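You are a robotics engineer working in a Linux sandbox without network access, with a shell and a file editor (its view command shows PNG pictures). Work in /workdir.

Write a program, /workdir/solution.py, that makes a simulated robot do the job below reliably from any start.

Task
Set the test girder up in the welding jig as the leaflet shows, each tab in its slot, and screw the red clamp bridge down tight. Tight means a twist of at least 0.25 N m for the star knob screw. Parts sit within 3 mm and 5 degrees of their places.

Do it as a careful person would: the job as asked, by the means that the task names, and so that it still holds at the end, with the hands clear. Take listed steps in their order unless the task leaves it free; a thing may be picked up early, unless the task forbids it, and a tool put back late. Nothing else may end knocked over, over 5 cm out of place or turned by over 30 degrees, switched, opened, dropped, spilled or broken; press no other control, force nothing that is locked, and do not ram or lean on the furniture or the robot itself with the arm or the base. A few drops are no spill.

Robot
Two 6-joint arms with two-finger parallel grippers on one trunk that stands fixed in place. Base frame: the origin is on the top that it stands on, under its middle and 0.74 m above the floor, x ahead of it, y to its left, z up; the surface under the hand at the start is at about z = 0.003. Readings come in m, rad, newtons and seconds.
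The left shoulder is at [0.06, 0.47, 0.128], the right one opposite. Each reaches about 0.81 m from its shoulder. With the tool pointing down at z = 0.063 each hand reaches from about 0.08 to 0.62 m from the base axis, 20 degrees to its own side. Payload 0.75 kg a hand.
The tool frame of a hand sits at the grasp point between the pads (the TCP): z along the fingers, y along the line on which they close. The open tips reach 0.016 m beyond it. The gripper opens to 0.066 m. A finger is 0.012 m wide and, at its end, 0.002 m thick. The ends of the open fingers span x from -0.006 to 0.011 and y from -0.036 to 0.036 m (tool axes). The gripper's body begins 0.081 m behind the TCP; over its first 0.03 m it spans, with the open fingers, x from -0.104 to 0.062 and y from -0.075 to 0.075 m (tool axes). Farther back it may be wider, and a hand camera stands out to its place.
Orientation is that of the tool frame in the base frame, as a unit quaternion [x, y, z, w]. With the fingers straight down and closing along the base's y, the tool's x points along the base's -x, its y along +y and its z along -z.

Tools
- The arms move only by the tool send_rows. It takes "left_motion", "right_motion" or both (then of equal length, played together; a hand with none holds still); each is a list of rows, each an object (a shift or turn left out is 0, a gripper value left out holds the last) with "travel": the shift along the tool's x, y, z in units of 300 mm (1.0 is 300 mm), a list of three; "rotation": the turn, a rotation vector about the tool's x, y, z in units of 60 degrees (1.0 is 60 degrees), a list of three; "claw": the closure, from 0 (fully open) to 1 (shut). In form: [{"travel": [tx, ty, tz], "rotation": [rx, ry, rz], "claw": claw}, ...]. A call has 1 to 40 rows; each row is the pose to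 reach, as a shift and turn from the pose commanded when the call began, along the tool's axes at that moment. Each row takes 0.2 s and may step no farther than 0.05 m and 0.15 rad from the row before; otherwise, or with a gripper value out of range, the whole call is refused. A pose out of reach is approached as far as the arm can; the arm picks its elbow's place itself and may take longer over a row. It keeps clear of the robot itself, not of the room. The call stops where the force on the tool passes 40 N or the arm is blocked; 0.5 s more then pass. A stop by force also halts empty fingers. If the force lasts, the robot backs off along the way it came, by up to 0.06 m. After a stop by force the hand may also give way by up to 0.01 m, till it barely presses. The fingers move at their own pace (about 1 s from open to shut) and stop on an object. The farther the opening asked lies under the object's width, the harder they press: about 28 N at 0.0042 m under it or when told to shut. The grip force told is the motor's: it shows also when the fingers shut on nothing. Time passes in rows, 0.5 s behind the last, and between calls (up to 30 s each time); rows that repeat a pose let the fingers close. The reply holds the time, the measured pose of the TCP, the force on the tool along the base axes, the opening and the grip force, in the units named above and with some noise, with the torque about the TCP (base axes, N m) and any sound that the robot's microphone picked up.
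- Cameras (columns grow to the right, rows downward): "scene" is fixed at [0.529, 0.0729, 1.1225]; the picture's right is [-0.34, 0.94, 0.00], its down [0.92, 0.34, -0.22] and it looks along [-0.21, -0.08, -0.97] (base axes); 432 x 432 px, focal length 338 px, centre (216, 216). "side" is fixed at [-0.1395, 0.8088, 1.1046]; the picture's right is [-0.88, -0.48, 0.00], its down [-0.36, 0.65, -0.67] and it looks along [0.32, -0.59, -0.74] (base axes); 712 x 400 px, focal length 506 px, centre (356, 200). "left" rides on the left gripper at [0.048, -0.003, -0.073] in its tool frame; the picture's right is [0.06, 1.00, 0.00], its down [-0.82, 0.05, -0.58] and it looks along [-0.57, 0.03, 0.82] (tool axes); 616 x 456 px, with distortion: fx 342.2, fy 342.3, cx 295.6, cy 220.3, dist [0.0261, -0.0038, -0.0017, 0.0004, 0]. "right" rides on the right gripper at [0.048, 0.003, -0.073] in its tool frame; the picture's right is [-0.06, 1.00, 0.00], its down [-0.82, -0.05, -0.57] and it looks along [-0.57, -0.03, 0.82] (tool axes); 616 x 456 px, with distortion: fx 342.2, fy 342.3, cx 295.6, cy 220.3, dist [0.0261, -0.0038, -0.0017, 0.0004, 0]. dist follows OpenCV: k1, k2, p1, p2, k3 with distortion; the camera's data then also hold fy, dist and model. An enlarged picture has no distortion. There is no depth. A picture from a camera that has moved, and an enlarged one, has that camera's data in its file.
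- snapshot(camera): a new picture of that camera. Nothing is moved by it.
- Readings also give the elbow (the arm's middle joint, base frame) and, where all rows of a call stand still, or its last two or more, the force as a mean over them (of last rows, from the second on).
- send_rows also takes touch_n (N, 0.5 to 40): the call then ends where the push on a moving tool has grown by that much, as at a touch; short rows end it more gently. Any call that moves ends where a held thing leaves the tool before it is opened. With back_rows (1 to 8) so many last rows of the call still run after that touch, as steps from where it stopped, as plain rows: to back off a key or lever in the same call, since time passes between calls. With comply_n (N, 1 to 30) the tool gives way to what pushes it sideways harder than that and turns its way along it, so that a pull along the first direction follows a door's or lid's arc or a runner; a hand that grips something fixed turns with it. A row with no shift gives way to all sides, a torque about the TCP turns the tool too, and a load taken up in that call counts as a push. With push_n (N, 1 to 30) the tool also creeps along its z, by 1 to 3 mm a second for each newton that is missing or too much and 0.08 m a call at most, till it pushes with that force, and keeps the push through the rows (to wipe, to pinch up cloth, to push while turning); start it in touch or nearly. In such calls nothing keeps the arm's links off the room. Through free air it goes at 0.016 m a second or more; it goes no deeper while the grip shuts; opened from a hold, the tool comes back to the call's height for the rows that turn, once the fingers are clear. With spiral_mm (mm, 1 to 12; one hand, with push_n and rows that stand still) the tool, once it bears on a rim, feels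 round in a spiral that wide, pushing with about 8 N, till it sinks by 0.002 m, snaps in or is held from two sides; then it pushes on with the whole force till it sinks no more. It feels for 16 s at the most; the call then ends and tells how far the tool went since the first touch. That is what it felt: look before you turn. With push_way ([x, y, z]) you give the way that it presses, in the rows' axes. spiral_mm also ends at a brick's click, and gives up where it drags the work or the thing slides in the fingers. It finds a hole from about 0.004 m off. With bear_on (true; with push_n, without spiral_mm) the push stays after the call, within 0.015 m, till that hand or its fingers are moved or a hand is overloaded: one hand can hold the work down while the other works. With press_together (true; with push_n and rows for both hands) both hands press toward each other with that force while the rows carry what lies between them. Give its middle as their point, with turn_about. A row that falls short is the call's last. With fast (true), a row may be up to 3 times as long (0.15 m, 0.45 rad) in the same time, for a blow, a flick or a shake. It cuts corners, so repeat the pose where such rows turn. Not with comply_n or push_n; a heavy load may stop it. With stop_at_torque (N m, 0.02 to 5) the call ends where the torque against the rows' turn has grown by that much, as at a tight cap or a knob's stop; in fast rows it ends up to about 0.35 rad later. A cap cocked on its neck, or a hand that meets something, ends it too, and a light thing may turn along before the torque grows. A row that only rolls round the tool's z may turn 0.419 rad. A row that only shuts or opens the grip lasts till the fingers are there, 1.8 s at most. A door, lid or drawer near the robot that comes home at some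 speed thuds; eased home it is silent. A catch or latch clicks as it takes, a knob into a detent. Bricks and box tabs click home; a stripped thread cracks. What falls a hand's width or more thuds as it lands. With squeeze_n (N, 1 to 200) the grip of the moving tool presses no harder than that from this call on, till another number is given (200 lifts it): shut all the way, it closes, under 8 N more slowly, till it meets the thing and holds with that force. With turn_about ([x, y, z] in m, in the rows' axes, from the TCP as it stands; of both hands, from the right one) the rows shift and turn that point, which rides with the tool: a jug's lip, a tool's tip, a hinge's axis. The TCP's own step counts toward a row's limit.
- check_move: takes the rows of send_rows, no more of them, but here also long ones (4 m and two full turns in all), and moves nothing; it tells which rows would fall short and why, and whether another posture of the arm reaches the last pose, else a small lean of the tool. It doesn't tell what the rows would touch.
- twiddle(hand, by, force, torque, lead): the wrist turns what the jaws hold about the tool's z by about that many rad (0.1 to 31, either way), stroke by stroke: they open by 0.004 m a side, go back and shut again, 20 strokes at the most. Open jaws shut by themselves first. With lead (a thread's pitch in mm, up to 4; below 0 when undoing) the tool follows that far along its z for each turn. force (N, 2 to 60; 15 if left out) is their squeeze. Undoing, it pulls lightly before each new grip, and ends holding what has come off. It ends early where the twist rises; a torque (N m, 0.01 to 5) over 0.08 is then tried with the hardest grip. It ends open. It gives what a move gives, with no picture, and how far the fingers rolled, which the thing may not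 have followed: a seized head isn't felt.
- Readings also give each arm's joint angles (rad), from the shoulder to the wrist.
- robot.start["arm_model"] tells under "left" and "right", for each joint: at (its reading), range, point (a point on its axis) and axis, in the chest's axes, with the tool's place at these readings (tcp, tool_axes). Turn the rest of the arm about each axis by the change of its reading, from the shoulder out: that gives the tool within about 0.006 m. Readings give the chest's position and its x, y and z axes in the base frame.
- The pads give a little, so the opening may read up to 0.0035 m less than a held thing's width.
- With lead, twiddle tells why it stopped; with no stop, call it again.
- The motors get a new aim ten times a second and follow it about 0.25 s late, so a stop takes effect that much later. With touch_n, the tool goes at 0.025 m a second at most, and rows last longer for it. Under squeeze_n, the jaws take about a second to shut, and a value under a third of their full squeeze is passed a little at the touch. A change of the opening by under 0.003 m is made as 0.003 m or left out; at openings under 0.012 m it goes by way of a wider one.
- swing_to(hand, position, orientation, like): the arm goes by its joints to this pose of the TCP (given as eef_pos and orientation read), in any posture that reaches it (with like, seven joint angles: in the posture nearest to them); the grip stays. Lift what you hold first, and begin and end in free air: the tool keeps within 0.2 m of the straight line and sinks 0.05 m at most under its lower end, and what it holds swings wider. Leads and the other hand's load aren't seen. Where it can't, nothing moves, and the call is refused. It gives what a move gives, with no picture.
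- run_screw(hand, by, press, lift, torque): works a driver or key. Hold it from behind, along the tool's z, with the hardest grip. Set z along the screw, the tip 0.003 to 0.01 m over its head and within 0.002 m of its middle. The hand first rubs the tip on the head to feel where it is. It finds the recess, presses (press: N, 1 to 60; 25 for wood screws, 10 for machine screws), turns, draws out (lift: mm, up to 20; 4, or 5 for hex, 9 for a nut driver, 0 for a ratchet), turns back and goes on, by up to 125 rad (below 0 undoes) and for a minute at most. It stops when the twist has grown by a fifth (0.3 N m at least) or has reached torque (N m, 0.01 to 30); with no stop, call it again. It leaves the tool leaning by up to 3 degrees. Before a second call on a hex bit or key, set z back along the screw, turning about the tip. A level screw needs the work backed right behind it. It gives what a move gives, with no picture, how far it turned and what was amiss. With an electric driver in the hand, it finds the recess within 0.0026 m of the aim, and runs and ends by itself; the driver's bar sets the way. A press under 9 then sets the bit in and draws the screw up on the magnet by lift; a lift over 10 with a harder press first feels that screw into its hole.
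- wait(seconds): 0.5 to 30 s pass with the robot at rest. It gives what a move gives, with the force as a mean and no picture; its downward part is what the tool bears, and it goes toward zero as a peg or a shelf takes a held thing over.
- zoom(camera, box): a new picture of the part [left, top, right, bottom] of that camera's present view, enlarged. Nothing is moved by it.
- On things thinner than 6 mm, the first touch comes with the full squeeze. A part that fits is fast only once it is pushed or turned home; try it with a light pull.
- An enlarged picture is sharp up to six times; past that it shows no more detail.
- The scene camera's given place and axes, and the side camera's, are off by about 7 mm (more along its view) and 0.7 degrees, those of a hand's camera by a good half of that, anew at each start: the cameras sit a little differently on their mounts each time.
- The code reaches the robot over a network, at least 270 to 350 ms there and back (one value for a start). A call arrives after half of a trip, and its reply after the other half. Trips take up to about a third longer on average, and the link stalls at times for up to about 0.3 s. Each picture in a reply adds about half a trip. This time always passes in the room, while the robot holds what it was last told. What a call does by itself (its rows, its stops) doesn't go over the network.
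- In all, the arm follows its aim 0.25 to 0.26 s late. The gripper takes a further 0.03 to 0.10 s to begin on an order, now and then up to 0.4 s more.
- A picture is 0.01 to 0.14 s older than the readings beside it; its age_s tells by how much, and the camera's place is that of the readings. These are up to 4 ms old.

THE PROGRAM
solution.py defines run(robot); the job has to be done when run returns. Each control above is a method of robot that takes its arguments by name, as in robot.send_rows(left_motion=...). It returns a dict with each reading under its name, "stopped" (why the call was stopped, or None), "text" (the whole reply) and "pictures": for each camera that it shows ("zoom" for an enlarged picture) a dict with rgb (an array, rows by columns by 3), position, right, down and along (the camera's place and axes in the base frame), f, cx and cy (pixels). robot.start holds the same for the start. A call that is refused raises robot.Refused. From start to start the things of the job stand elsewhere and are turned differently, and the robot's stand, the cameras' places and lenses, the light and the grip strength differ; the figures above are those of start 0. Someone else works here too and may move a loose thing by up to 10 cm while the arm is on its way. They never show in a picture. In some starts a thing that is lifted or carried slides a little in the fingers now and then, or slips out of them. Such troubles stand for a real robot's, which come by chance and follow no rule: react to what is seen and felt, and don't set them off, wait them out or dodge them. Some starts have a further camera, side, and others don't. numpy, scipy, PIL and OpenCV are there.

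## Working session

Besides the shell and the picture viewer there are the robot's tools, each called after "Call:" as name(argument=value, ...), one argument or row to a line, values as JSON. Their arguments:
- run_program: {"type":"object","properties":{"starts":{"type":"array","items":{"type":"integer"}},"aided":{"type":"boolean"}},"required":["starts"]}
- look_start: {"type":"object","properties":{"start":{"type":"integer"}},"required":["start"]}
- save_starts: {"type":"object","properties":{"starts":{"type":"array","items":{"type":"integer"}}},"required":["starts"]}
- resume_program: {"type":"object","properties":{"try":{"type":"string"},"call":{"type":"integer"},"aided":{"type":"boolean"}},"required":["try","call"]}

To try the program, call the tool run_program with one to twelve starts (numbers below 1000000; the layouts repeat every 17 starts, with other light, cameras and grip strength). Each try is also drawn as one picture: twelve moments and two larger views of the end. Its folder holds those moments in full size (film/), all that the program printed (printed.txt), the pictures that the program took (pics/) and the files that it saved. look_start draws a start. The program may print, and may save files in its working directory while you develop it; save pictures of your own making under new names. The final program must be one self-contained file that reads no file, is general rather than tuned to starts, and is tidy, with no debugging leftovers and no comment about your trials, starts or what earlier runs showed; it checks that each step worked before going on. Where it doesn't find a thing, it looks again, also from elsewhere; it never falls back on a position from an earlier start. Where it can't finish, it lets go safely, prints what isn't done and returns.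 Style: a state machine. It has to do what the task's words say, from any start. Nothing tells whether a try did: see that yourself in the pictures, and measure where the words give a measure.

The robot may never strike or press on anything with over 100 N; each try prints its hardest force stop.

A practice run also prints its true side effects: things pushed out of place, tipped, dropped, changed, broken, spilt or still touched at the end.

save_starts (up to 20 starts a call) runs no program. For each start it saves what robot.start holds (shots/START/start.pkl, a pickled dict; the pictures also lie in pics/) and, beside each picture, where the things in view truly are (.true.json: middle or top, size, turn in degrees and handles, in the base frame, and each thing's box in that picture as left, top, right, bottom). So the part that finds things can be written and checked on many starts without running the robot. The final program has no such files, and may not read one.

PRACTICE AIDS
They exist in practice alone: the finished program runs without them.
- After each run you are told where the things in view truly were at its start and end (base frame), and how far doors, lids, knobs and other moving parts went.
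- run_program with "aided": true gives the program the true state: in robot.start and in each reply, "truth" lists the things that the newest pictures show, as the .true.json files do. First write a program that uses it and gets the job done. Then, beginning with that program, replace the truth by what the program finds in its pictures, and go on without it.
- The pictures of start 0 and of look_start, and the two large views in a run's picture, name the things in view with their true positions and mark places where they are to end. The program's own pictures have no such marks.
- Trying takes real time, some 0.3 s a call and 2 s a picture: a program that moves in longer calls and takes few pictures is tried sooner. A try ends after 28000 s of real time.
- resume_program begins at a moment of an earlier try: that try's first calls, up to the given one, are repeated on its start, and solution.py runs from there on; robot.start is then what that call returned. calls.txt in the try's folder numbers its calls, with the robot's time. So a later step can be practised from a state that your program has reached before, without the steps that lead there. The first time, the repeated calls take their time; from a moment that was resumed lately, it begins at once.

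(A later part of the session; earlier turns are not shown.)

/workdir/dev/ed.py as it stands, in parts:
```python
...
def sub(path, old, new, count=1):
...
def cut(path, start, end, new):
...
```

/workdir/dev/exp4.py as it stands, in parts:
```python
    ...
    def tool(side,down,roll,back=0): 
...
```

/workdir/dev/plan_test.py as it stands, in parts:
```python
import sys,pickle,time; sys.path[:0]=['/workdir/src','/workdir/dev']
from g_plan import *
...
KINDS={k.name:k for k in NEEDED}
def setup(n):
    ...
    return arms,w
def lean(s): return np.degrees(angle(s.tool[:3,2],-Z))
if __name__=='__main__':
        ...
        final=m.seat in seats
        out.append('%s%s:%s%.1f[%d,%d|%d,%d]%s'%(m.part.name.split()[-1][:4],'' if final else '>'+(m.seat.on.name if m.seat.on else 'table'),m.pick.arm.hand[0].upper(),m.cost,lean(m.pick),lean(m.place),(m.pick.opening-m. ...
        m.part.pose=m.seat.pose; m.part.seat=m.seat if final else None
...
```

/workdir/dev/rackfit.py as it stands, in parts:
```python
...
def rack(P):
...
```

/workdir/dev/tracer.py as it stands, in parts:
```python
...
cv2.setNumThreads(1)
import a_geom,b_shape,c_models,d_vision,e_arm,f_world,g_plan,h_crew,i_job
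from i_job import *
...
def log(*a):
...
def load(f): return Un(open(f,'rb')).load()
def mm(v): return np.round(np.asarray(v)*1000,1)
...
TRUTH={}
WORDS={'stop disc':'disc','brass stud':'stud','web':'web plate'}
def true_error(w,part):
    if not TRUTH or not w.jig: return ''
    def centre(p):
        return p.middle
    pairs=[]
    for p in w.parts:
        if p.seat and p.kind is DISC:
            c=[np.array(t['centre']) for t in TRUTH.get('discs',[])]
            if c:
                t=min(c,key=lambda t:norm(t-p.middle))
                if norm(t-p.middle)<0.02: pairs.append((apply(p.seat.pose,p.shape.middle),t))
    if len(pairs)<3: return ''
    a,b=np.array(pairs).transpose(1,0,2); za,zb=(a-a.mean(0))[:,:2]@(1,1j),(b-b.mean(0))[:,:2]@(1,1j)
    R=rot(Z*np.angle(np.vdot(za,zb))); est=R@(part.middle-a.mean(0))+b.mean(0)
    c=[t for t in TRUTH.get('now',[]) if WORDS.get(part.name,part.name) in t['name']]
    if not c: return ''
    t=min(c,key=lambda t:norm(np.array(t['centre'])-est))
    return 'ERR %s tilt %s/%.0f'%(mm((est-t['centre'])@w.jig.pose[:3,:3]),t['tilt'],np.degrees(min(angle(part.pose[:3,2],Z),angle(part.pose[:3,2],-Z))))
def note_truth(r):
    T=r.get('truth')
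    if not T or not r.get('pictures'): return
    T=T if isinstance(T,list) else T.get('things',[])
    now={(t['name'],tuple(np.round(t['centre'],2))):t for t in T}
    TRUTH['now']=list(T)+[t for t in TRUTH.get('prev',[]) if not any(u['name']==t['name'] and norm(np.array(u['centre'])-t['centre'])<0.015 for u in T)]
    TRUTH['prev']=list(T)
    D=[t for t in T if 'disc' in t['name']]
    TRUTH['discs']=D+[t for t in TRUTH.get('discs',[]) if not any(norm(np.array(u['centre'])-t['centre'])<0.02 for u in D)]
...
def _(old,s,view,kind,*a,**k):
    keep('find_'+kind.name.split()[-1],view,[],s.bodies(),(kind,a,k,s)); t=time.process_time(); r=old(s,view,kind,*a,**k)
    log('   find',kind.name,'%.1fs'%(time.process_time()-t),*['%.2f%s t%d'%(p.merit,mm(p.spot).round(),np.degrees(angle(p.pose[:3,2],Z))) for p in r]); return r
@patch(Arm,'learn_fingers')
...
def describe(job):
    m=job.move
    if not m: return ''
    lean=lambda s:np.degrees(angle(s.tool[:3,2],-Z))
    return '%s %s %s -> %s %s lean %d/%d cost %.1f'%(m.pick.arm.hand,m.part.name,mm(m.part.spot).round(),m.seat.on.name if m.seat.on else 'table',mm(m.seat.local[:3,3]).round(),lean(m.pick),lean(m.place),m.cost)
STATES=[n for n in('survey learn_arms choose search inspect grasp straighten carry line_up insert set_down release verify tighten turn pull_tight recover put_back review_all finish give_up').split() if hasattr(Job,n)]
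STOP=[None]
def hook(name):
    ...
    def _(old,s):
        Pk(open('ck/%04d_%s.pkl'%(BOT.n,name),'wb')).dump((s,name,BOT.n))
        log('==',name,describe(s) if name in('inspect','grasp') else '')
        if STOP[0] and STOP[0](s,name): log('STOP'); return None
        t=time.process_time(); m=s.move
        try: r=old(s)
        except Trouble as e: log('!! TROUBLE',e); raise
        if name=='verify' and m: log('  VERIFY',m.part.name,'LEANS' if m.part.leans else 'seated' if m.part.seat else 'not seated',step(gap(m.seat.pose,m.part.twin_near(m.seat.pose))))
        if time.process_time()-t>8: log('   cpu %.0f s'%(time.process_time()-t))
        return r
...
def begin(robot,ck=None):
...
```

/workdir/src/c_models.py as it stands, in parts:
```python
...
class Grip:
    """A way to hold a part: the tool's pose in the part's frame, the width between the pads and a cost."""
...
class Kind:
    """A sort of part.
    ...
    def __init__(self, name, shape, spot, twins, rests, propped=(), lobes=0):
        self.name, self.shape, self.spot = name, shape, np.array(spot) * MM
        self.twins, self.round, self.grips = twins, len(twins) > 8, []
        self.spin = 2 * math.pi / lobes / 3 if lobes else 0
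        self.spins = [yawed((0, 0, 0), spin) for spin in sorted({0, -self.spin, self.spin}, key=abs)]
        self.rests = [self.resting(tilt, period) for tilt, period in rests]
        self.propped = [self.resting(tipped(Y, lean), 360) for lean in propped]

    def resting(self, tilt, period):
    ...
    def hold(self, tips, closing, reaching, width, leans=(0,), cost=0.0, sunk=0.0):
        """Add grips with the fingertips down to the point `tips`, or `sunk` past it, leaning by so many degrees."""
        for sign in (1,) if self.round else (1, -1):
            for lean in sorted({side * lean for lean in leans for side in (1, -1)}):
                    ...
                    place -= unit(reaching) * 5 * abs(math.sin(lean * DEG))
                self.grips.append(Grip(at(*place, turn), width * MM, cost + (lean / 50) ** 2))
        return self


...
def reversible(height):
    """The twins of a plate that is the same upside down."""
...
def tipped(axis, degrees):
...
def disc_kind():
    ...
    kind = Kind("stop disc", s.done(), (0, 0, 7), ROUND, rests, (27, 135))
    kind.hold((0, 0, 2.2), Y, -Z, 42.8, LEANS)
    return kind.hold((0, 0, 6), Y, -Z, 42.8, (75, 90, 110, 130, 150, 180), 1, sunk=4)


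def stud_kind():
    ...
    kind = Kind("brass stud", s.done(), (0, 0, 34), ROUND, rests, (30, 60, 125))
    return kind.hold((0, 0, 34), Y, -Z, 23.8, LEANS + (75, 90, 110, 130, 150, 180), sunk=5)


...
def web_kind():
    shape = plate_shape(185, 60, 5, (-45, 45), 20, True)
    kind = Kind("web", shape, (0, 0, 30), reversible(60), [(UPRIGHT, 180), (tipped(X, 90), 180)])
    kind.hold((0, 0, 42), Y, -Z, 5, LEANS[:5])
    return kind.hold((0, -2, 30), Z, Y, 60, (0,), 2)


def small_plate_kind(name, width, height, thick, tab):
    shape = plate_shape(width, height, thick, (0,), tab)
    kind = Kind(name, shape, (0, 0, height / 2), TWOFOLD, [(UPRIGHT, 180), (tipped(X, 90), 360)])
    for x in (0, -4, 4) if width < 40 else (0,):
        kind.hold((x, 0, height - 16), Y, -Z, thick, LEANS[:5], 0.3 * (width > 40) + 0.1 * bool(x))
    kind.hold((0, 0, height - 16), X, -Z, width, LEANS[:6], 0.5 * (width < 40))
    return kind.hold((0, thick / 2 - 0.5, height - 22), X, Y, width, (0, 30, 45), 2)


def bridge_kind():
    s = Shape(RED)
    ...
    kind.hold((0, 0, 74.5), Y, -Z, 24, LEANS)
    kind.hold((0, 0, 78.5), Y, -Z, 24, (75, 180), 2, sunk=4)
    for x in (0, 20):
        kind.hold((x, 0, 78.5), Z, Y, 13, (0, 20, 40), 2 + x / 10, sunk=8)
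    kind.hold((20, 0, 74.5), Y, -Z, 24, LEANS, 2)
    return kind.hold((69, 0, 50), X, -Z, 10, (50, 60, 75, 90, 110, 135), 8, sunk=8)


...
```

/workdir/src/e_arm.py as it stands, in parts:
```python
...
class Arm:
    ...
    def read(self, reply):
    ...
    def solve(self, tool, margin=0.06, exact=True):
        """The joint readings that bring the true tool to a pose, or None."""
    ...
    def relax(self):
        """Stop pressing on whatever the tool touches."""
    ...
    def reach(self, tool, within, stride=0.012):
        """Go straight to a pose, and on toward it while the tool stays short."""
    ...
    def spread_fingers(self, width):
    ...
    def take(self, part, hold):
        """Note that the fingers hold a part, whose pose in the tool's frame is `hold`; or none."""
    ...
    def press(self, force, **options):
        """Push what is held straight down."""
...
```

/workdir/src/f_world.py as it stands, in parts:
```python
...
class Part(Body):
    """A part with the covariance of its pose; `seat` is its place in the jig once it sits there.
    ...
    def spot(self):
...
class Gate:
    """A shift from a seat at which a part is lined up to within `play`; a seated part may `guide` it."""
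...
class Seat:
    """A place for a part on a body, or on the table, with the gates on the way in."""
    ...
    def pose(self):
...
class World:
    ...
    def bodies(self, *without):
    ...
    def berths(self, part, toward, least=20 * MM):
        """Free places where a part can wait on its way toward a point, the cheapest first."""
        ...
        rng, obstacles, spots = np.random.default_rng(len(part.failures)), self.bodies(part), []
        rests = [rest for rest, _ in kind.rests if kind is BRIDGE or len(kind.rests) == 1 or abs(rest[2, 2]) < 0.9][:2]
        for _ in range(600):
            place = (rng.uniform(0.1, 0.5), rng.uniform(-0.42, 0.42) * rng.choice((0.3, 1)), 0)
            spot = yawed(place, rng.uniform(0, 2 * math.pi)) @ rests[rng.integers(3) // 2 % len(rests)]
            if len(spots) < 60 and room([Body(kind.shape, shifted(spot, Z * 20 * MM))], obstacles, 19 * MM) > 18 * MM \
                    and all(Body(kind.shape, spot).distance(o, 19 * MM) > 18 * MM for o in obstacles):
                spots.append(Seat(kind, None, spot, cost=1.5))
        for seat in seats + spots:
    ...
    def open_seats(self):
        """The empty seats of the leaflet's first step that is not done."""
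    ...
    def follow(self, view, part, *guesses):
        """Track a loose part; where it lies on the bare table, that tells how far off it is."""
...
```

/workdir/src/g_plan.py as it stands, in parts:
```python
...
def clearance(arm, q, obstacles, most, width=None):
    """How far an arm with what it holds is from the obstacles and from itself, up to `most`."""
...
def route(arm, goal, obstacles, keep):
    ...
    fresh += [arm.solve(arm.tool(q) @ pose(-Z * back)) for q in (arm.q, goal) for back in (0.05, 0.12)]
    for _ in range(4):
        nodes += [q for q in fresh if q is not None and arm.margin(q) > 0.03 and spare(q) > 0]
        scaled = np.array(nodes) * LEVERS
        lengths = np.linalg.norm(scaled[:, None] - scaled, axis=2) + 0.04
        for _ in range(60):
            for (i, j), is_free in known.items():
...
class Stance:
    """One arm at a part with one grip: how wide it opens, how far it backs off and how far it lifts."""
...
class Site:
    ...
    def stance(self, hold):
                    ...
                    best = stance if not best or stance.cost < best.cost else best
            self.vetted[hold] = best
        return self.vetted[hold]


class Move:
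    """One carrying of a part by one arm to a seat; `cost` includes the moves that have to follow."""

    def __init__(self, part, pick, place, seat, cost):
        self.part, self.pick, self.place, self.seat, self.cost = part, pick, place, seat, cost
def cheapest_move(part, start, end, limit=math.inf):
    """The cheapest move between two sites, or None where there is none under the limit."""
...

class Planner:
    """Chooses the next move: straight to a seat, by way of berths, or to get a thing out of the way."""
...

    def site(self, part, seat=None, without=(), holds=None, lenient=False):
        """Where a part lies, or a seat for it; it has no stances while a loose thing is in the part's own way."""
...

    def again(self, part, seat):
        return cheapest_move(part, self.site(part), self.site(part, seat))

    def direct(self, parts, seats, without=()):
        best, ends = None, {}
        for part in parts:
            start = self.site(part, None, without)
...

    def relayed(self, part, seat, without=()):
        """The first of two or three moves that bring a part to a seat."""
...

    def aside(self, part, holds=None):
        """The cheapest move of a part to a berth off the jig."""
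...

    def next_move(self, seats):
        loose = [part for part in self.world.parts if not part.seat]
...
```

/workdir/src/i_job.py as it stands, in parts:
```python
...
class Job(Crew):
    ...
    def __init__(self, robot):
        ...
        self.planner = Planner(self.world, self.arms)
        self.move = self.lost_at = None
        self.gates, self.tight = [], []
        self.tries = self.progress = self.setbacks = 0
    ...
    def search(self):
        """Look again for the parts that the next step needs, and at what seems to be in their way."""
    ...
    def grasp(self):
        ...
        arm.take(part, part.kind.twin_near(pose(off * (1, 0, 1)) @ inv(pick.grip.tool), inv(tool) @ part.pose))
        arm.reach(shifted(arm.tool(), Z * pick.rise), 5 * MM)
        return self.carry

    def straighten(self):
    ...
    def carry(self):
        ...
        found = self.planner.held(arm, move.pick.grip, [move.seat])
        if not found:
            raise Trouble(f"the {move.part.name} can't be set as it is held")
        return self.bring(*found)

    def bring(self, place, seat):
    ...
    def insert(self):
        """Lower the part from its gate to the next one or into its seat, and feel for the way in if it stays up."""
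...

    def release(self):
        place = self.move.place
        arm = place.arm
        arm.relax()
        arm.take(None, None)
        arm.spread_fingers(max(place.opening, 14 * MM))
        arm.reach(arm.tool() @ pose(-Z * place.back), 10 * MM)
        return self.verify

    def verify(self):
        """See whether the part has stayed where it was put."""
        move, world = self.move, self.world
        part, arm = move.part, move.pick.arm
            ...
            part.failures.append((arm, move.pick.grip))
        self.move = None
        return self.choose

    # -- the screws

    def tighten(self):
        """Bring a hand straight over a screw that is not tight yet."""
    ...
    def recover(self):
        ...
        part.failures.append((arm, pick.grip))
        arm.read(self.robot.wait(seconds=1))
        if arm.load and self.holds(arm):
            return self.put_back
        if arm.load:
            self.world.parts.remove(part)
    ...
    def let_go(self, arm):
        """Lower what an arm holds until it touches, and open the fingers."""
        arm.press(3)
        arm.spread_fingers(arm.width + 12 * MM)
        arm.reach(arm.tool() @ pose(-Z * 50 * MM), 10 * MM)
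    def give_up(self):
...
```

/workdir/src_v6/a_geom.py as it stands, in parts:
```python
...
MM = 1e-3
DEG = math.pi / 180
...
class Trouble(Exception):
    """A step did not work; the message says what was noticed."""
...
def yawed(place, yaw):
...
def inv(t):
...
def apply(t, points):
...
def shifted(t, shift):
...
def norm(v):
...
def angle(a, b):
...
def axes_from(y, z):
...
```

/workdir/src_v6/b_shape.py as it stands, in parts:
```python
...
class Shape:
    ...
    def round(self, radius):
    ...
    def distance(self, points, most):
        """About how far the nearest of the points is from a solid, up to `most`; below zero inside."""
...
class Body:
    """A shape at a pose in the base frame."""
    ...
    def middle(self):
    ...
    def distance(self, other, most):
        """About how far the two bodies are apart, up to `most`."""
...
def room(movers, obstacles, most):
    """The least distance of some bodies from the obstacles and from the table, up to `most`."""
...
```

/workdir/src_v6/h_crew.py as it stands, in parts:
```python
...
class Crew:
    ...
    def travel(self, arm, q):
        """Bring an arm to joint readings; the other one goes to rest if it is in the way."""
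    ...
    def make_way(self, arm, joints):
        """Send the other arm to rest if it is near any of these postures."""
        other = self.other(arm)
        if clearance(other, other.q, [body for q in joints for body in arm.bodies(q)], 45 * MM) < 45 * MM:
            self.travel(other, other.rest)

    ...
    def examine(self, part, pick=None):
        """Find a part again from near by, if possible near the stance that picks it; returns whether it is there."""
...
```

```bash
cd /workdir; cp -r src src_v7; cat dev/ed.py; cat > /tmp/e1.py <<'EOF'
import sys; sys.path.insert(0,'/workdir/dev')
from ed import *
m='c_models'
sub(m,'''        self.propped = [self.resting(tipped(Y, lean), 360) for lean in propped]''','''        self.propped = [self.resting(tipped(X, lean), 360) for lean in propped]''')
sub(m,'''    kind.hold((0, 0, 2.2), Y, -Z, 42.8, LEANS)
''','''    kind.hold((0, 0, 2.2), Y, -Z, 42.8, LEANS)
    kind.hold((0, 0, -10), Y, -Z, 15, (125, 150, 180), -4, sunk=5)
''')
sub(m,'''    return kind.hold((0, 0, 34), Y, -Z, 23.8, LEANS + (75, 90, 110, 130, 150, 180), sunk=5)''','''    kind.hold((0, 0, -10), Y, -Z, 15, (95, 125, 150, 180), 0, sunk=5)
    return kind.hold((0, 0, 34), Y, -Z, 23.8, LEANS + (75, 90, 110, 130, 150, 180), sunk=5)''')
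sub(m,'''(125, 150, 180), -4, sunk=5)''','''(125, 150, 180), 0, sunk=5)''')
sub(m,'''cost + (lean / 50) ** 2))''','''cost + min(4, (lean / 50) ** 2)))''')
sub(m,'''    kind = Kind("web", shape, (0, 0, 30), reversible(60), [(UPRIGHT, 180), (tipped(X, 90), 180)])
    kind.hold((0, 0, 42), Y, -Z, 5, LEANS[:5])
    return kind.hold((0, -2, 30), Z, Y, 60, (0,), 2)''','''    kind = Kind("web", shape, (0, 0, 30), reversible(60), [(UPRIGHT, 180), (tipped(X, 90), 180)], (25, 50, 72))
    for x in (0, 14, 28):
        kind.hold((x, 0, 42), Y, -Z, 5, LEANS[:5], x / 7)
        kind.hold((x, 2, 30), Z, Y, 60, (0, 20, 40), 2 + x / 14)
    return kind''')
sub(m,'''[(UPRIGHT, 180), (tipped(X, 90), 360)])
    for x in (0, -4, 4)''','''[(UPRIGHT, 180), (tipped(X, 90), 360)],
                (25, 50, 72, 108))
    for x in (0, -4, 4)''')
sub(m,'''    return kind.hold((0, thick / 2 - 0.5, height - 22), X, Y, width, (0, 30, 45), 2)''','''    kind.hold((0, 0, 14), Y, Z, thick, (0, 40), 2)
    kind.hold((14 - width / 2, 0, 18), Y, X, thick, (0, 40), 2)
    for z in (18, height - 22):
        kind.hold((0, thick / 2 - 0.5, z), X, Y, width, (0, 30, 45), 2)
    return kind''')
sub(m,'''    kind.hold((0, 0, 78.5), Y, -Z, 24, (75, 180), 2, sunk=4)
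    for x in (0, 20):
''','''    for x in (0, 20):
        kind.hold((x, 0, 78.5), Y, -Z, 24, (75, 155, 180), 2 + x / 10, sunk=4)
''')
m='f_world'
sub(m,'''        rests = [rest for rest, _ in kind.rests if kind is BRIDGE or len(kind.rests) == 1 or abs(rest[2, 2]) < 0.9][:2]
''','''        rests = [rest for rest, _ in kind.rests if kind is BRIDGE or len(kind.rests) == 1 or rest[2, 2] < 0.9]
''')
sub(m,'''rests[rng.integers(3) // 2 % len(rests)]''','''rests[max(0, rng.integers(-2, len(rests)))]''')
sub(m,'''                spots.append(Seat(kind, None, spot, cost=1.5))''','''                spots.append(Seat(kind, None, spot, cost=1.5 if spot[2, 2] > -0.9 else 6))''')
m='g_plan'
sub(m,'''            self.vetted[hold] = best
        return self.vetted[hold]
''','''            self.vetted[hold] = best
        return self.vetted[hold]

    def shortlist(self, arm):
        """A few of an arm's best stances."""
        holds = sorted((hold for hold in self.options if hold[0] is arm), key=lambda hold: self.options[hold][0].cost)
        return list(itertools.islice(filter(None, map(self.stance, holds)), 8))
''')
sub(m,'''    """One carrying of a part by one arm to a seat; `cost` includes the moves that have to follow."""''','''    """One carrying of a part to a seat; `cost` includes the moves that have to follow.

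    It has no stance to `place` the part as long as that has yet to be handed over.
    """''')
cut(m,'class Planner:','    def site(','''# ---------------------------------------------------------------- from hand to hand

HANDOVER, HANDOVER_BACK = 6, 70 * MM


def handover_opening(grip):
    return min(OPEN, grip.width + 13 * MM)


def finger_gap(*grips):
    """How near the fingers of two hands at one part come while either opens and backs off; 0 if a palm is in the way."""
    least = 9 * MM
    for back, (still, moving) in itertools.product(np.array([0, 0.2, 0.4, 0.7, 1]) * HANDOVER_BACK, (grips, grips[::-1])):
        tools = shifted(still.tool, Z), shifted(moving.tool, Z) @ pose(-Z * back)
        fingers = Arm.fingers(tools[0], still.width), Arm.fingers(tools[1], handover_opening(moving))
        least = room(*fingers, least)
        palms = [Body(PALM, tool) for tool in tools]
        if least < 3 * MM or room(palms[:1], palms[1:] + fingers[1], 12 * MM) < 12 * MM:
            return 0.0
    return least


@functools.cache
def beside(kind, giver, taker):
    """The cost and the tool's pose on the part with which a second grip best joins the first one, or None."""
    best = (math.inf, None)
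    tools = [twin @ taker.tool for twin in kind.twins]
    spreads = np.array([angle(giver.tool[:3, 2], tool[:3, 2]) for tool in tools]) / DEG
    costs = ((spreads - 115) / 60) ** 2
    for i in np.argsort(costs):
        least = spreads[i] > 60 and costs[i] < best[0] - 0.2 and finger_gap(giver, Grip(tools[i], taker.width, 0))
        if least:
            best = min(best, (costs[i] + (9 * MM / least - 1), tools[i]), key=lambda entry: entry[0])
    return None if best[1] is None else best


class Handover:
    """The grip with which the other hand takes a part, and its stance at the seat unless it hands the part back."""

    def __init__(self, cost, grip, local, place):
        self.cost, self.grip, self.local, self.place = cost, grip, local, place


def cheapest_handover(part, arm, grip, places, limit=math.inf):
    """The first of one or two hand-overs that lead from an arm's grip to one of some stances, or None."""
    best = None
    square = [middle for middle in part.kind.grips if np.abs(middle.tool[:3, 2]).max() > 0.999]
    for place in sorted(places, key=lambda place: place.cost + HANDOVER * (place.arm is arm)):
        for grips in [[middle, place.grip] for middle in square] if place.arm is arm else [[place.grip]]:
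            cost = place.cost + sum(HANDOVER + each.cost / 2 for each in grips)
            cost += sum(failed is grips[0] for _, failed in part.failures)
            for giver, taker in zip([grip] + grips, grips):
                cost += (cost < limit and beside(part.kind, giver, taker) or [math.inf])[0]
            if cost < limit:
                local = beside(part.kind, grip, grips[0])[1]
                best, limit = Handover(cost, grips[0], local, None if place.arm is arm else place), cost
    return best


# ---------------------------------------------------------------- the next move

class Planner:
    """Chooses the next move: straight to a seat, by way of a berth or the other hand, or to get a thing out of the way."""

    RELAY = 4

    def __init__(self, world, arms):
        self.world, self.arms = world, arms

''')
cut(m,'    def again(','    def direct(','''    def again(self, part, seat):
        start, end = self.site(part), self.site(part, seat)
        move = cheapest_move(part, start, end)
        return self.handed(part, start, end, move.cost if move else math.inf) or move

''')
cut(m,'    def relayed(','    def aside(','''    def handed(self, part, start, end, limit):
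        """The cheapest move between two sites in which the part changes hands, or None."""
        best = None
        if limit > HANDOVER + 2:
            places = [place for arm in self.arms for place in end.shortlist(arm)]
            for pick in sorted((pick for arm in self.arms for pick in start.shortlist(arm)), key=lambda pick: pick.cost):
                cost = pick.cost + part.failures.count((pick.arm, pick.grip))
                onward = cheapest_handover(part, pick.arm, pick.grip, places, limit - cost)
                if onward:
                    limit = cost + onward.cost
                    best = Move(part, pick, None, end.seat, limit)
        return best

    def relayed(self, part, start, end, limit, without):
        """The first of two moves that bring a part from one site to another by way of a berth, or None."""
        best = None
        for berth in self.world.berths(part, end.body.place):
            if berth.cost + self.RELAY + 1 > limit:
                break
            site = self.site(part, berth, without)
            spare = limit - berth.cost - self.RELAY
            last = cheapest_move(part, site, end, spare)
            first = last and cheapest_move(part, start, site, spare - last.cost)
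            if first:
                first.cost += last.cost + berth.cost + self.RELAY
                best, limit = first, first.cost
        return best

    def toward(self, parts, seats, without=()):
        """The cheapest first move of one of the parts toward one of the seats."""
        best = self.direct(parts, seats, without)
        if best and best.cost < self.RELAY + 2:
            return best
        pairs = sorted(itertools.product(parts, seats), key=lambda pair: norm(pair[0].place - pair[1].pose[:3, 3]))
        for part, seat in pairs:
            start, end = self.site(part, None, without), self.site(part, seat, without)
            if any(map(start.stance, start.options)) and any(map(end.stance, end.options)):
                best = self.handed(part, start, end, best.cost if best else math.inf) or best
                best = self.relayed(part, start, end, best.cost if best else math.inf, without) or best
                if best:
                    break
        return best

''')
sub(m,'''    def next_move(self, seats):''','''    def meeting(self, giver, taker, grip, handover):
        """The stances of the giver and the taker for a hand-over in free air, if possible where the part now is."""
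        part, jig, obstacles = giver.load, self.world.jig, self.world.bodies(giver.load)
        hands = {giver: (grip, inv(giver.hold)), taker: (handover.grip, handover.local)}
        left, right = (hands[arm][1][:3, 2] for arm in self.arms)
        frame = axes_from(right - left, left + right + 1e-3 * handover.local[:3, 0])
        places = [(part.pose, -3)]
        for tilt, pitch, *place in itertools.product((0, -20, 20), (180, 150, 120), (0.16, 0.24, 0.32, 0.4),
                                                     (-0.2, -0.1, 0, 0.1, 0.2), (0.15, 0.21, 0.28)):
            turn = tipped(X, tilt) @ tipped(Y, pitch) @ frame.T
            beyond = jig.shape.distance(apply(inv(jig.pose), [(*place[:2], 0.015)]), 0.1)
            places.append((pose(place - turn @ part.kind.spot, turn), 5 * place[2] - 15 * beyond))
        options = []
        for at, cost in places:
            joints = [arm.solve(at @ local, 0.1) for arm, (_, local) in hands.items()]
            if all(q is not None for q in joints):
                pair = [Stance(arm, *hands[arm], at, q, cost) for arm, q in zip(hands, joints)]
                options.append((pair[0].cost + pair[1].cost - cost, pair))

        def fits(stance, other):
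            arm, there = stance.arm, other.arm.bodies(other.q)
            stance.opening, stance.back = handover_opening(stance.grip), HANDOVER_BACK
            backed = arm.solve(stance.tool @ pose(-Z * stance.back))
            return backed is not None and np.abs(backed - stance.q).max() < 0.8 and all(
                min(clearance(arm, q, obstacles, 30 * MM), room(arm.bodies(q)[3:], there, 30 * MM)) == 30 * MM
                for q in (stance.q, backed))

        options.sort(key=lambda option: option[0])
        return next((pair for _, pair in options if fits(*pair) and fits(*pair[::-1])), None)

    def next_move(self, seats):''')
m='h_crew'
sub(m,'''        if clearance(other, other.q, [body for q in joints for body in arm.bodies(q)], 45 * MM) < 45 * MM:
''','''        there = [body for q in joints for body in arm.bodies(q)]
        if not other.load and clearance(other, other.q, there, 45 * MM) < 45 * MM:
''')
sub(m,'''Send the other arm to rest if it is near any of these postures.''','''Send the other arm to rest if it is empty and near any of these postures.''')
m='i_job'
sub(m,'''        self.move = self.lost_at = None
        self.gates''','''        self.move = self.giver = self.lost_at = None
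        self.gates''')
sub(m,'''        arm.reach(shifted(arm.tool(), Z * pick.rise), 5 * MM)
        return self.carry
''','''        if self.giver:
            giver, self.giver = self.giver, None
            self.withdraw(giver)
        else:
            self.tries = 0
            arm.reach(shifted(arm.tool(), Z * pick.rise), 5 * MM)
        return self.carry
''')
sub(m,'''        if not found:
            raise Trouble(f"the {move.part.name} can't be set as it is held")
        return self.bring(*found)
''','''        return self.bring(*found) if found and (move.place or found[0].cost < HANDOVER) else self.offer

    def offer(self):
        """Hold the part out to the other hand, which can take it by a grip that suits the seat better."""
        move, arm = self.move, self.move.pick.arm
        end = self.planner.site(move.part, move.seat)
        places = [place for each in self.arms for place in end.shortlist(each)]
        handover = cheapest_handover(move.part, arm, Grip(inv(arm.hold), move.pick.grip.width, 0), places)
        stances = handover and self.planner.meeting(arm, self.other(arm), move.pick.grip, handover)
        self.tries += 1
        if not stances or self.tries > 8:
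            raise Trouble(f"the {move.part.name} can't be set as it is held")
        giving, taking = stances
        if giving.at is move.part.pose:
            self.giver, move.pick, move.place = giving, taking, handover.place
            return self.grasp
        move.place = None
        self.make_way(arm, [giving.q])
        self.travel(arm, giving.q)
        return self.carry
''')
sub(m,'''    def release(self):
        place = self.move.place
        arm = place.arm
        arm.relax()
        arm.take(None, None)
        arm.spread_fingers(max(place.opening, 14 * MM))
        arm.reach(arm.tool() @ pose(-Z * place.back), 10 * MM)
        return self.verify
''','''    def release(self):
        self.withdraw(self.move.place)
        return self.verify

    @staticmethod
    def withdraw(stance):
        arm = stance.arm
        arm.relax()
        arm.take(None, None)
        arm.spread_fingers(max(stance.opening, 14 * MM))
        arm.reach(arm.tool() @ pose(-Z * stance.back), 10 * MM)
''')
sub(m,'''        arm.read(self.robot.wait(seconds=1))
        if arm.load and self.holds(arm):
            return self.put_back
''','''        reply = self.robot.wait(seconds=1)
        for each in self.arms:
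            each.read(reply)
        if arm.load and self.holds(arm):
            return self.put_back
''')
sub(m,'''        self.move = None
        if clearance(arm, arm.q, self.obstacles(arm), 15 * MM) < 15 * MM:
            arm.spread_fingers(max(arm.width, pick.opening))
            arm.reach(arm.tool() @ pose(-Z * pick.back), 10 * MM)
        return self.choose
''','''        if self.giver:
            self.move.pick, self.move.place, self.giver = self.giver, None, None
        else:
            self.move = None
        if clearance(arm, arm.q, self.obstacles(arm), 15 * MM) < 15 * MM:
            arm.spread_fingers(max(arm.width, pick.opening))
            arm.reach(arm.tool() @ pose(-Z * pick.back), 10 * MM)
        return self.carry if self.move else self.choose
''')
sub(m,'''        arm.press(3)
        arm.spread_fingers(arm.width + 12 * MM)''','''        for _ in range(4):
            height = arm.tool()[2, 3]
            if arm.press(3) or arm.tool()[2, 3] > height - 50 * MM:
                break
        arm.spread_fingers(arm.width + 12 * MM)''')
EOF
python /tmp/e1.py
sed -i "s/lean=lambda s:np.degrees(angle(s.tool\[:3,2\],-Z))/lean=lambda s:np.degrees(angle(s.tool[:3,2],-Z)) if s else -1/; s/grasp straighten carry line_up/grasp straighten carry offer line_up/" dev/tracer.py
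sed -i "s/^def lean(s): return np.degrees(angle(s.tool\[:3,2\],-Z))/def lean(s): return np.degrees(angle(s.tool[:3,2],-Z)) if s else -1/; s/(m.place.opening-m.pick.grip.width)\*500/(m.place.opening-m.pick.grip.width)*500 if m.place else -1/" dev/plan_test.py
cat > dev/drop_test.py <<'EOF'
"""drop_test.py N kindname count: plans for parts dropped at random places"""
from plan_test import *
def play(P,arms,m):
    arm,grip,local=m.pick.arm,m.pick.grip,m.pick.local; p=m.part; s=''
    for k in range(3):
        arm.q=m.pick.q if k==0 else taking.q; arm.take(p,inv(local)); p.pose=arm.tool()@arm.hold
        end=P.site(p,m.seat); places=[pl for a in arms for pl in end.shortlist(a)]
        h=cheapest_handover(p,arm,Grip(local,grip.width,0),places)
        if not h: s+='>nohand'; break
        other=arms[arm is arms[0]]; st=P.meeting(arm,other,grip,h); arm.take(None,None)
        if not st: s+='>nomeet'; break
        giving,taking=st
        s+='>%s[%d,%d,%d a%d c%.1f]'%(other.hand[0].upper(),*(apply(giving.at,p.kind.spot)*100).round(),np.degrees(angle(giving.tool[:3,2],taking.tool[:3,2])),giving.cost+taking.cost)
        if h.place: break
        arm,grip,local=other,h.grip,h.local
    for a in arms: a.take(None,None)
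    return s
n=int(sys.argv[1]); rng=np.random.default_rng(1)
for kind in [KINDS[k] for k in sys.argv[2].split(',')]:
 for ri,(rest,_) in enumerate(kind.rests):
  if abs(rest[2,2]-1)<1e-3 and kind is not BRIDGE and 'flange' not in kind.name: continue
  res=[]
  for it in range(int(sys.argv[3])):
    arms,w=setup(n); P=Planner(w,arms)
    while True:
        seats=w.open_seats(); ps=[p for p in w.parts if p.kind is seats[0].kind and not p.seat]
        if seats[0].kind is kind and len(seats)==1: break
        if not ps: ps=[Part(seats[0].kind,seats[0].pose,None)]; w.parts+=ps
        ps[0].pose=seats[0].pose; ps[0].seat=seats[0]
    p=ps[0]
    while True:
        p.pose=yawed((rng.uniform(.1,.48),w.jig.place[1]+rng.uniform(-.35,.35),0),rng.uniform(0,7))@rest
        p.pose=shifted(p.pose,Z*.001)
        if min(p.distance(b,.01) for b in w.bodies(p))>.003: break
    g=min(p.distance(b,.099) for b in w.bodies(p)); s='(%d,%d g%d)'%(*(p.spot[:2]*1000),g*1000); t=time.time()
    for k in range(5):
        m=P.next_move(seats)
        if not m: s+='NO'; break
        s+=m.pick.arm.hand[0].upper()+'%.0f'%m.cost
        if not m.place: s+=play(P,arms,m)
        m.part.pose=m.seat.pose
        if m.seat in seats: break
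        m.part.seat=None
    res.append(s+'/%ds'%(time.time()-t))
  print(kind.name,'tilt',round(np.degrees(angle(rest[:3,2],Z))),*res,flush=True)
EOF
cd dev; (timeout 550 python drop_test.py 19 "stop disc,brass stud,web" 5 > /tmp/d1.txt 2>&1 &  timeout 550 python drop_test.py 19 "stiffener,end plate,clamp bridge,star knob screw" 5 > /tmp/d2.txt 2>&1; wait); cat /tmp/d1.txt /tmp/d2.txt
```

```text
import os
def sub(path, old, new, count=1):
    path=os.path.join('/workdir',path if '.' in path else 'src/'+path+'.py'); s=open(path).read()
    assert old in s, (path, old)
    open(path,'w').write(s.replace(old,new,count))
def cut(path, start, end, new):
    path=os.path.join('/workdir',path if '.' in path else 'src/'+path+'.py'); s=open(path).read(); i=s.index(start); j=s.index(end,i) if end else len(s)
    open(path,'w').write(s[:i]+new+s[j:])
stop disc tilt 54 (460,-92 g33)R1/0s (414,-24 g20)R1/0s (110,216 g68)L9R1/6s (177,-127 g7)R2/0s (465,196 g19)L1/0s
stop disc tilt 90 (205,-198 g17)R3/0s (115,58 g61)L9>R[32,-20,15 a110 c3.2]/5s (123,137 g63)L9R1/13s (156,262 g23)L8R0/8s (204,-306 g31)R9>L[32,-20,15 a113 c3.1]/10s
stop disc tilt 180 (439,-15 g42)L9>R[32,-20,15 a131 c7.4]/6s (109,160 g72)L9>R[32,-20,15 a131 c7.3]/5s (162,-48 g20)L9>R[40,0,21 a131 c5.6]/5s (102,-127 g81)R9>L[32,-20,21 a131 c4.7]/4s (140,131 g42)L9>R[32,-20,15 a131 c7.4]/4s
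brass stud tilt 92 (429,131 g7)L8>R[24,-20,15 a105 c5.4]/3s (127,-130 g58)R11R0/7s (141,-169 g10)R9>L[32,-20,21 a115 c4.3]/4s (466,-30 g23)L3/0s (171,-36 g18)R9>L[32,-20,21 a115 c4.3]/7s
brass stud tilt 180 (419,-38 g31)L9>R[40,10,15 a125 c4.9]/3s (176,380 g13)L8>R[24,-20,21 a140 c5.2]/3s (479,-127 g24)R9>L[24,-20,15 a119 c6.8]/4s (237,221 g5)L8>R[24,-20,21 a140 c5.2]/5s (148,-155 g43)R9>L[24,-20,15 a120 c6.8]/5s
web tilt 90 (438,-17 g7)L9>R[40,0,15 a96 c4.4]/3s (107,-109 g11)R9>L[40,-10,15 a93 c3.9]/2s (131,-92 g26)R9>L[40,0,15 a93 c4.1]/2s (113,-279 g10)R2R9>L[40,0,15 a96 c3.9]/7s (127,123 g3)NO/2s
stiffener tilt 90 (460,-92 g35)R8>L[40,0,15 a90 c2.3]/3s (414,-24 g8)R9>L[40,0,15 a90 c2.3]/6s (110,216 g49)L17>R[40,0,21 a150 c6.6]>L[40,0,15 a90 c2.3]/4s (465,196 g8)L16>R[40,10,15 a90 c4.0]>L[40,10,28 a170 c9.9]/8s (205,-198 g30)R8>L[40,0,15 a90 c2.3]/2s
end plate tilt 90 (115,58 g41)NO/0s (123,137 g36)L9>R[24,-20,21 a90 c2.6]/2s (156,262 g8)L9>R[40,-10,15 a119 c2.8]/2s (204,-306 g26)R7>L[32,-20,15 a100 c4.4]/1s (439,-15 g18)NO/2s
clamp bridge tilt 0 (109,160 g18)L1/0s (102,-127 g24)R2/0s (127,-130 g43)R2/0s (141,-169 g50)R2/0s (466,-30 g5)L3/0s
clamp bridge tilt 90 (171,-36 g22)R10>L[24,-20,15 a93 c3.9]/3s (112,-180 g14)R15R2/2s (117,-188 g46)R11>L[24,-20,21 a86 c3.5]/3s (109,-265 g54)R13R2/11s (124,-274 g18)R14R2/10s
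clamp bridge tilt 180 (239,-270 g9)R12>L[32,-20,28 a170 c6.7]/2s (117,-263 g40)R12>L[32,-20,28 a170 c6.7]/1s (446,49 g17)L14>R[24,-20,28 a160 c6.6]/2s (134,-164 g6)R13>L[40,10,21 a135 c11.0]/2s (139,-35 g10)R13>L[40,10,21 a135 c11.0]/2s
star knob screw tilt 83 (163,329 g18)L2/0s (438,-17 g33)L4/0s (107,-195 g78)R6/0s (178,81 g7)L10>R[24,-20,21 a115 c7.6]/5s (400,161 g7)L4/0s
star knob screw tilt 180 (109,-193 g75)R10>L[40,10,21 a130 c6.8]/3s (131,-92 g39)R10>L[24,-20,21 a130 c8.3]/4s (437,202 g16)L11>R[24,-20,21 a114 c4.4]/4s (152,-14 g24)R11>L[40,10,21 a130 c6.8]/4s (399,40 g5)R10>L[24,-20,21 a130 c8.8]/4s
```

```bash
cd /workdir/dev; (timeout 560 python plan_test.py 17 18 19 20 21 22 23 24 > /tmp/d1.txt 2>&1 &  timeout 560 python plan_test.py 25 26 27 28 29 30 31 32 > /tmp/d2.txt 2>&1; wait); cat /tmp/d1.txt /tmp/d2.txt | python -c "
import sys,re
for l in sys.stdin:
    t=l.split()
    if len(t)<4 or not t[1].startswith('L'): print(l.rstrip()); continue
    odd=[x for x in t[3:] if '>' in x or 'NOPLAN' in x or '-1' in x or (re.search(r':[LR]([\d.]+)',x) and float(re.search(r':[LR]([\d.]+)',x).group(1))>3.5)]
    print(*t[:3],len(t)-3,*odd)
"
```

```text
17 L0 6 19
18 L1 14 22 disc:L3.6[38,40|9,9] disc>block:R6.8[5,10|9,9](5s) scre>block:R1.0[25,20|9,9] brid>block:R7.5[0,0|9,9]
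19 L2 8 19
20 L3 15 20 disc:R4.5[42,50|9,9] brid:R12.2[0,-1|9,-1] scre>block:R7.7[11,70|9,9](4s)
21 L4 82 25 disc:R9.0[34,-1|9,-1](17s) stif>rack:L6.4[0,0|9,9] stif>rack:L6.4[0,0|9,9] stif>rack:L6.4[0,0|9,9] stif>rack:L6.5[0,0|9,9]
22 L5 6 19 disc:R3.7[40,40|9,9] brid:R5.7[19,20|9,9]
23 L6 7 19 scre:R5.1[9,82|2,9]
24 L7 8 19 disc:R3.7[40,40|9,9] brid:R3.8[9,10|9,9] scre:R6.0[12,70|4,9]
25 L8 14 20 disc:R3.6[22,49|9,9] brid>table:R7.5[20,20|9,9] scre:R9.1[0,-1|5,-1](4s)
26 L9 10 19 brid:R12.7[84,-1|9,-1]
27 L10 13 19 brid>block:R7.6[0,0|9,9] scre:R8.6[24,-1|9,-1](4s)
28 L11 7 19 disc:L3.6[42,50|9,9] brid:R3.9[19,20|9,9]
29 L12 16 20 brid>table:R7.6[30,29|9,9] scre:R9.0[12,-1|5,-1](5s)
30 L13 6 19
31 L14 7 19
32 L15 22 19 flan:L4.7[40,40|2,5] brid:R12.2[76,-1|9,-1] scre:R8.9[19,-1|5,-1](6s) scre:R9.8[21,-1|9,-1](4s)
```

```bash
cd /workdir; ls shots/22 shots/22/pics; python - <<'EOF'
import json,glob
T=json.load(open(glob.glob('/workdir/shots/22/pics/*scene*.true.json')[0]))
T=T if isinstance(T,list) else T['things']
seen=set()
for t in T:
    if t['name'] in seen: continue
    seen.add(t['name']); print({k:v for k,v in t.items() if k!='box'})
EOF
cat dev/lg.sh dev/sum.sh
```

```text
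#!/bin/bash
# lg.sh run from to [exclude-regex]
awk -v a=$2 -v b=$3 '$1>=a && $1<=b' /workdir/runs/$1/log.txt | grep -v "None stops so far\|${4:-anchor}" | sed -E 's/^ *([0-9]+) +[0-9]+ +/\1 /; s/  +/ /g; s/\[ /[/g' | cut -c1-${W:-150}
#!/bin/bash
# sum.sh run : one line per move, with troubles
awk '/== grasp|TROUBLE|VERIFY.*(LEANS|not seated)|== search|== give_up|== finish|== straighten|== put_back|STOP|Traceback|Error|cpu|sound|stopped/' /workdir/runs/$1/log.txt | grep -v "torque grew" | sed -E 's/^ *([0-9]+) +[0-9]+ +/\1 /; s/  +/ /g; s/\[ /[/g; s/\.([] ])/\1/g; s/== grasp //; s/(left|right) /\1:/; s/left:/L /; s/right:/R /; s/stop disc/disc/; s/star knob //; s/cost /c/' | cut -c1-${W:-130}ls: cannot access 'shots/22': No such file or directory
ls: cannot access 'shots/22/pics': No such file or directory
Traceback (most recent call last):
  File "<stdin>", line 2, in <module>
IndexError: list index out of range
```

```bash
cd /workdir; python - <<'EOF'
import json,glob
f=[x for x in glob.glob('/workdir/**/*scene*.true.json',recursive=True)][0]; print(f)
T=json.load(open(f))
T=T if isinstance(T,list) else T['things']
seen=set()
for t in T:
    if t['name'] in seen: continue
    seen.add(t['name']); print({k:v for k,v in t.items() if k!='box'})
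EOF
```

```text
/workdir/shots/3/pics/000_scene.true.json
{'name': 'dark bottom flange', 'centre': [0.226, 0.385, 0.023], 'size': [0.206, 0.056, 0.006], 'yaw': -90.0, 'tilt': 0, 'foot_top_z': [0.02, 0.026]}
{'name': 'bright top flange', 'centre': [0.316, 0.385, 0.023], 'size': [0.206, 0.056, 0.006], 'yaw': -90.0, 'tilt': 0, 'foot_top_z': [0.02, 0.026]}
{'name': 'long web plate', 'centre': [0.385, 0.385, 0.04], 'size': [0.185, 0.005, 0.071], 'yaw': -90.0, 'tilt': 0, 'foot_top_z': [0.005, 0.076]}
{'name': 'narrow stiffener', 'centre': [0.452, 0.497, 0.037], 'size': [0.005, 0.024, 0.065], 'yaw': -90.0, 'tilt': 0, 'foot_top_z': [0.005, 0.069]}
{'name': 'girder end plate', 'centre': [0.452, 0.317, 0.037], 'size': [0.006, 0.056, 0.066], 'yaw': -90.0, 'tilt': 0, 'foot_top_z': [0.005, 0.07]}
{'name': 'yellow stop disc', 'centre': [0.035, -0.136, 0.017], 'size': [0.043, 0.043, 0.034], 'yaw': -95.0, 'tilt': 0, 'foot_top_z': [0.0, 0.034]}
{'name': 'brass earth stud', 'centre': [0.452, -0.199, 0.058], 'size': [0.026, 0.026, 0.064], 'yaw': -90.0, 'tilt': 0, 'foot_top_z': [0.026, 0.09]}
```

```bash
cd /workdir; cat > /tmp/e2.py <<'EOF'
import sys; sys.path.insert(0,'/workdir/dev')
from ed import *
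m='dev/tracer.py'
sub(m,"""    if len(pairs)<3: return ''
""","""    if len(pairs)<3: pairs=TRUTH.get('pairs',[])
    if len(pairs)<3: return ''
""")
sub(m,"""def note_truth(r):""","""def register(job,start):
    T=start.get('truth'); pairs=[]
    if not T: return
    T=T if isinstance(T,list) else T.get('things',[])
    for it in range(2):
        off=np.median([t-m for m,t in pairs],axis=0) if pairs else 0; pairs=[]
        for p in job.world.parts:
            c=[np.array(t['centre']) for t in T if WORDS.get(p.name,p.name) in t['name']]
            if c and p.kind in (DISC,STUD,WEB,TOP_FLANGE,BOTTOM_FLANGE):
                t=min(c,key=lambda t:norm(t-p.middle-off))
                if norm(t-p.middle-off)<(0.012 if it else 0.035): pairs.append((p.middle,t))
    TRUTH['pairs']=pairs
def note_truth(r):""")
sub(m,"""p.merit,mm(p.spot).round(),np.degrees(angle(p.pose[:3,2],Z))) for p in r]); return r""","""p.merit,mm(p.spot).round(),np.degrees(angle(p.pose[:3,2],Z)))+' '+true_error(s,p) for p in r]); return r""")
sub(m,"""        if name=='verify' and m:""","""        if name=='learn_arms': register(s,BOT.start)
        if name=='verify' and m:""")
EOF
python /tmp/e2.py
cat > dev/exp5.py <<'EOF'
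"""Drop practice: each listed kind is picked, let fall on its way, and has to be brought to a seat."""
import tracer,traceback,time,os
from tracer import *
def trial(job,kind,rng,share):
    w=job.world; P=job.planner
    loose=[p for p in w.parts if p.kind is kind and not p.seat]
    if not loose: return
    part=loose[rng.integers(len(loose))]
    real=[s for step in job.real_steps for s in step if s.kind is kind and s not in [p.seat for p in w.parts]]
    if kind in (DISC,STUD): seat=real[rng.integers(len(real))]
    elif kind is SCREW: seat=min([s for s in w.berths(part,part.place,0) if s.on],key=lambda s:s.cost)
    elif kind is BRIDGE: seat=Seat(kind,w.jig,at(),[Gate((0,0,11),0.7)])
    else:
        place=min((pl for k,pl in RACK_PLACES if k is kind),key=lambda pl:norm((w.rack.pose@pl)[:3,3]-part.place))
        seat=Seat(kind,w.rack,place,[Gate((0,0,20),0.6)])
    w.steps=[]
    site=P.site(part); picks=sorted([s for a in job.arms for s in site.shortlist(a)],key=lambda s:s.cost)
    if not picks: log('NO PICK',kind.name); return
    job.move=Move(part,picks[0],picks[0],seat,0)
    job.make_way(picks[0].arm,[picks[0].q])
    if not job.examine(part,picks[0]): log('NOT THERE'); return
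    site=P.site(part); pick=min([s for a in job.arms for s in site.shortlist(a)],key=lambda s:s.cost)
    job.move=Move(part,pick,pick,seat,0); job.grasp(); arm=pick.arm
    if share:
        to=(w.jig.place-part.place)*(1,1,0)*share+Z*0.035
        q=arm.solve(shifted(arm.tool(),to))
        if q is not None: job.travel(arm,q)
    log('DROP',kind.name,'from',mm(part.spot))
    arm.spread_fingers(arm.width+12*MM); arm.spread_fingers(0)
    # the others of its kind are not to stand in for it
    others=[p for p in loose if p is not part]
    for p in others: p.seat=Seat(kind,None,p.pose)
    leans=Part.leans; Part.leans=False
    w.steps=[[seat]]; job.setbacks=0; job.progress=99; n=tracer.BOT.n
    tracer.STOP[0]=lambda job,name: name=='choose' and (not w.open_seats() or job.setbacks>6) or job.setbacks>10
    try: job.run(job.recover)
    finally: Part.leans=leans
    ok=not w.open_seats(); tracer.STOP[0]=None
    for p in w.parts:
        if p.seat and (p.seat.on is not w.jig): p.seat=None
    msg='RESULT %s %s calls %d'%(kind.name,'ok' if ok else 'FAILED',tracer.BOT.n-n); log(msg); print(msg)
    if any(a.load for a in job.arms): job.give_up()
    job.move=job.giver=job.lost_at=None
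def run(robot,plans,limit):
    job,first=tracer.begin(robot); tracer.STOP[0]=lambda job,name: name=='choose'
    n=int(os.getcwd().split('start')[-1]); rng=np.random.default_rng(n)
    job.run(first); job.real_steps=job.world.steps; tracer.STOP[0]=None
    for name,share in plans[n]:
        if time.time()-tracer.T0>limit: break
        try: trial(job,globals()[name],rng,share)
        except Exception:
            log(traceback.format_exc()); print(traceback.format_exc()[-300:]); tracer.STOP[0]=None
            job.give_up(); job.move=job.giver=job.lost_at=None
EOF
cat > solution.py <<'EOF'
import sys; sys.path.insert(0,'/workdir/dev'); import exp5
PLANS={70:[('STIFFENER',.45),('WEB',.4),('END_PLATE',0),('DISC',.4),('STIFFENER',0)],
       22:[('END_PLATE',.45),('STIFFENER',0),('STUD',.4),('BOTTOM_FLANGE',.2),('WEB',0)],
       24:[('WEB',0),('STIFFENER',.25),('SCREW',.4),('DISC',0),('END_PLATE',.2)],
       30:[('STIFFENER',.15),('BRIDGE',.3),('END_PLATE',.3),('DISC',.5),('TOP_FLANGE',0)]}
def run(robot): exp5.run(robot,PLANS,1500)
EOF
```

```text
(no output)
```

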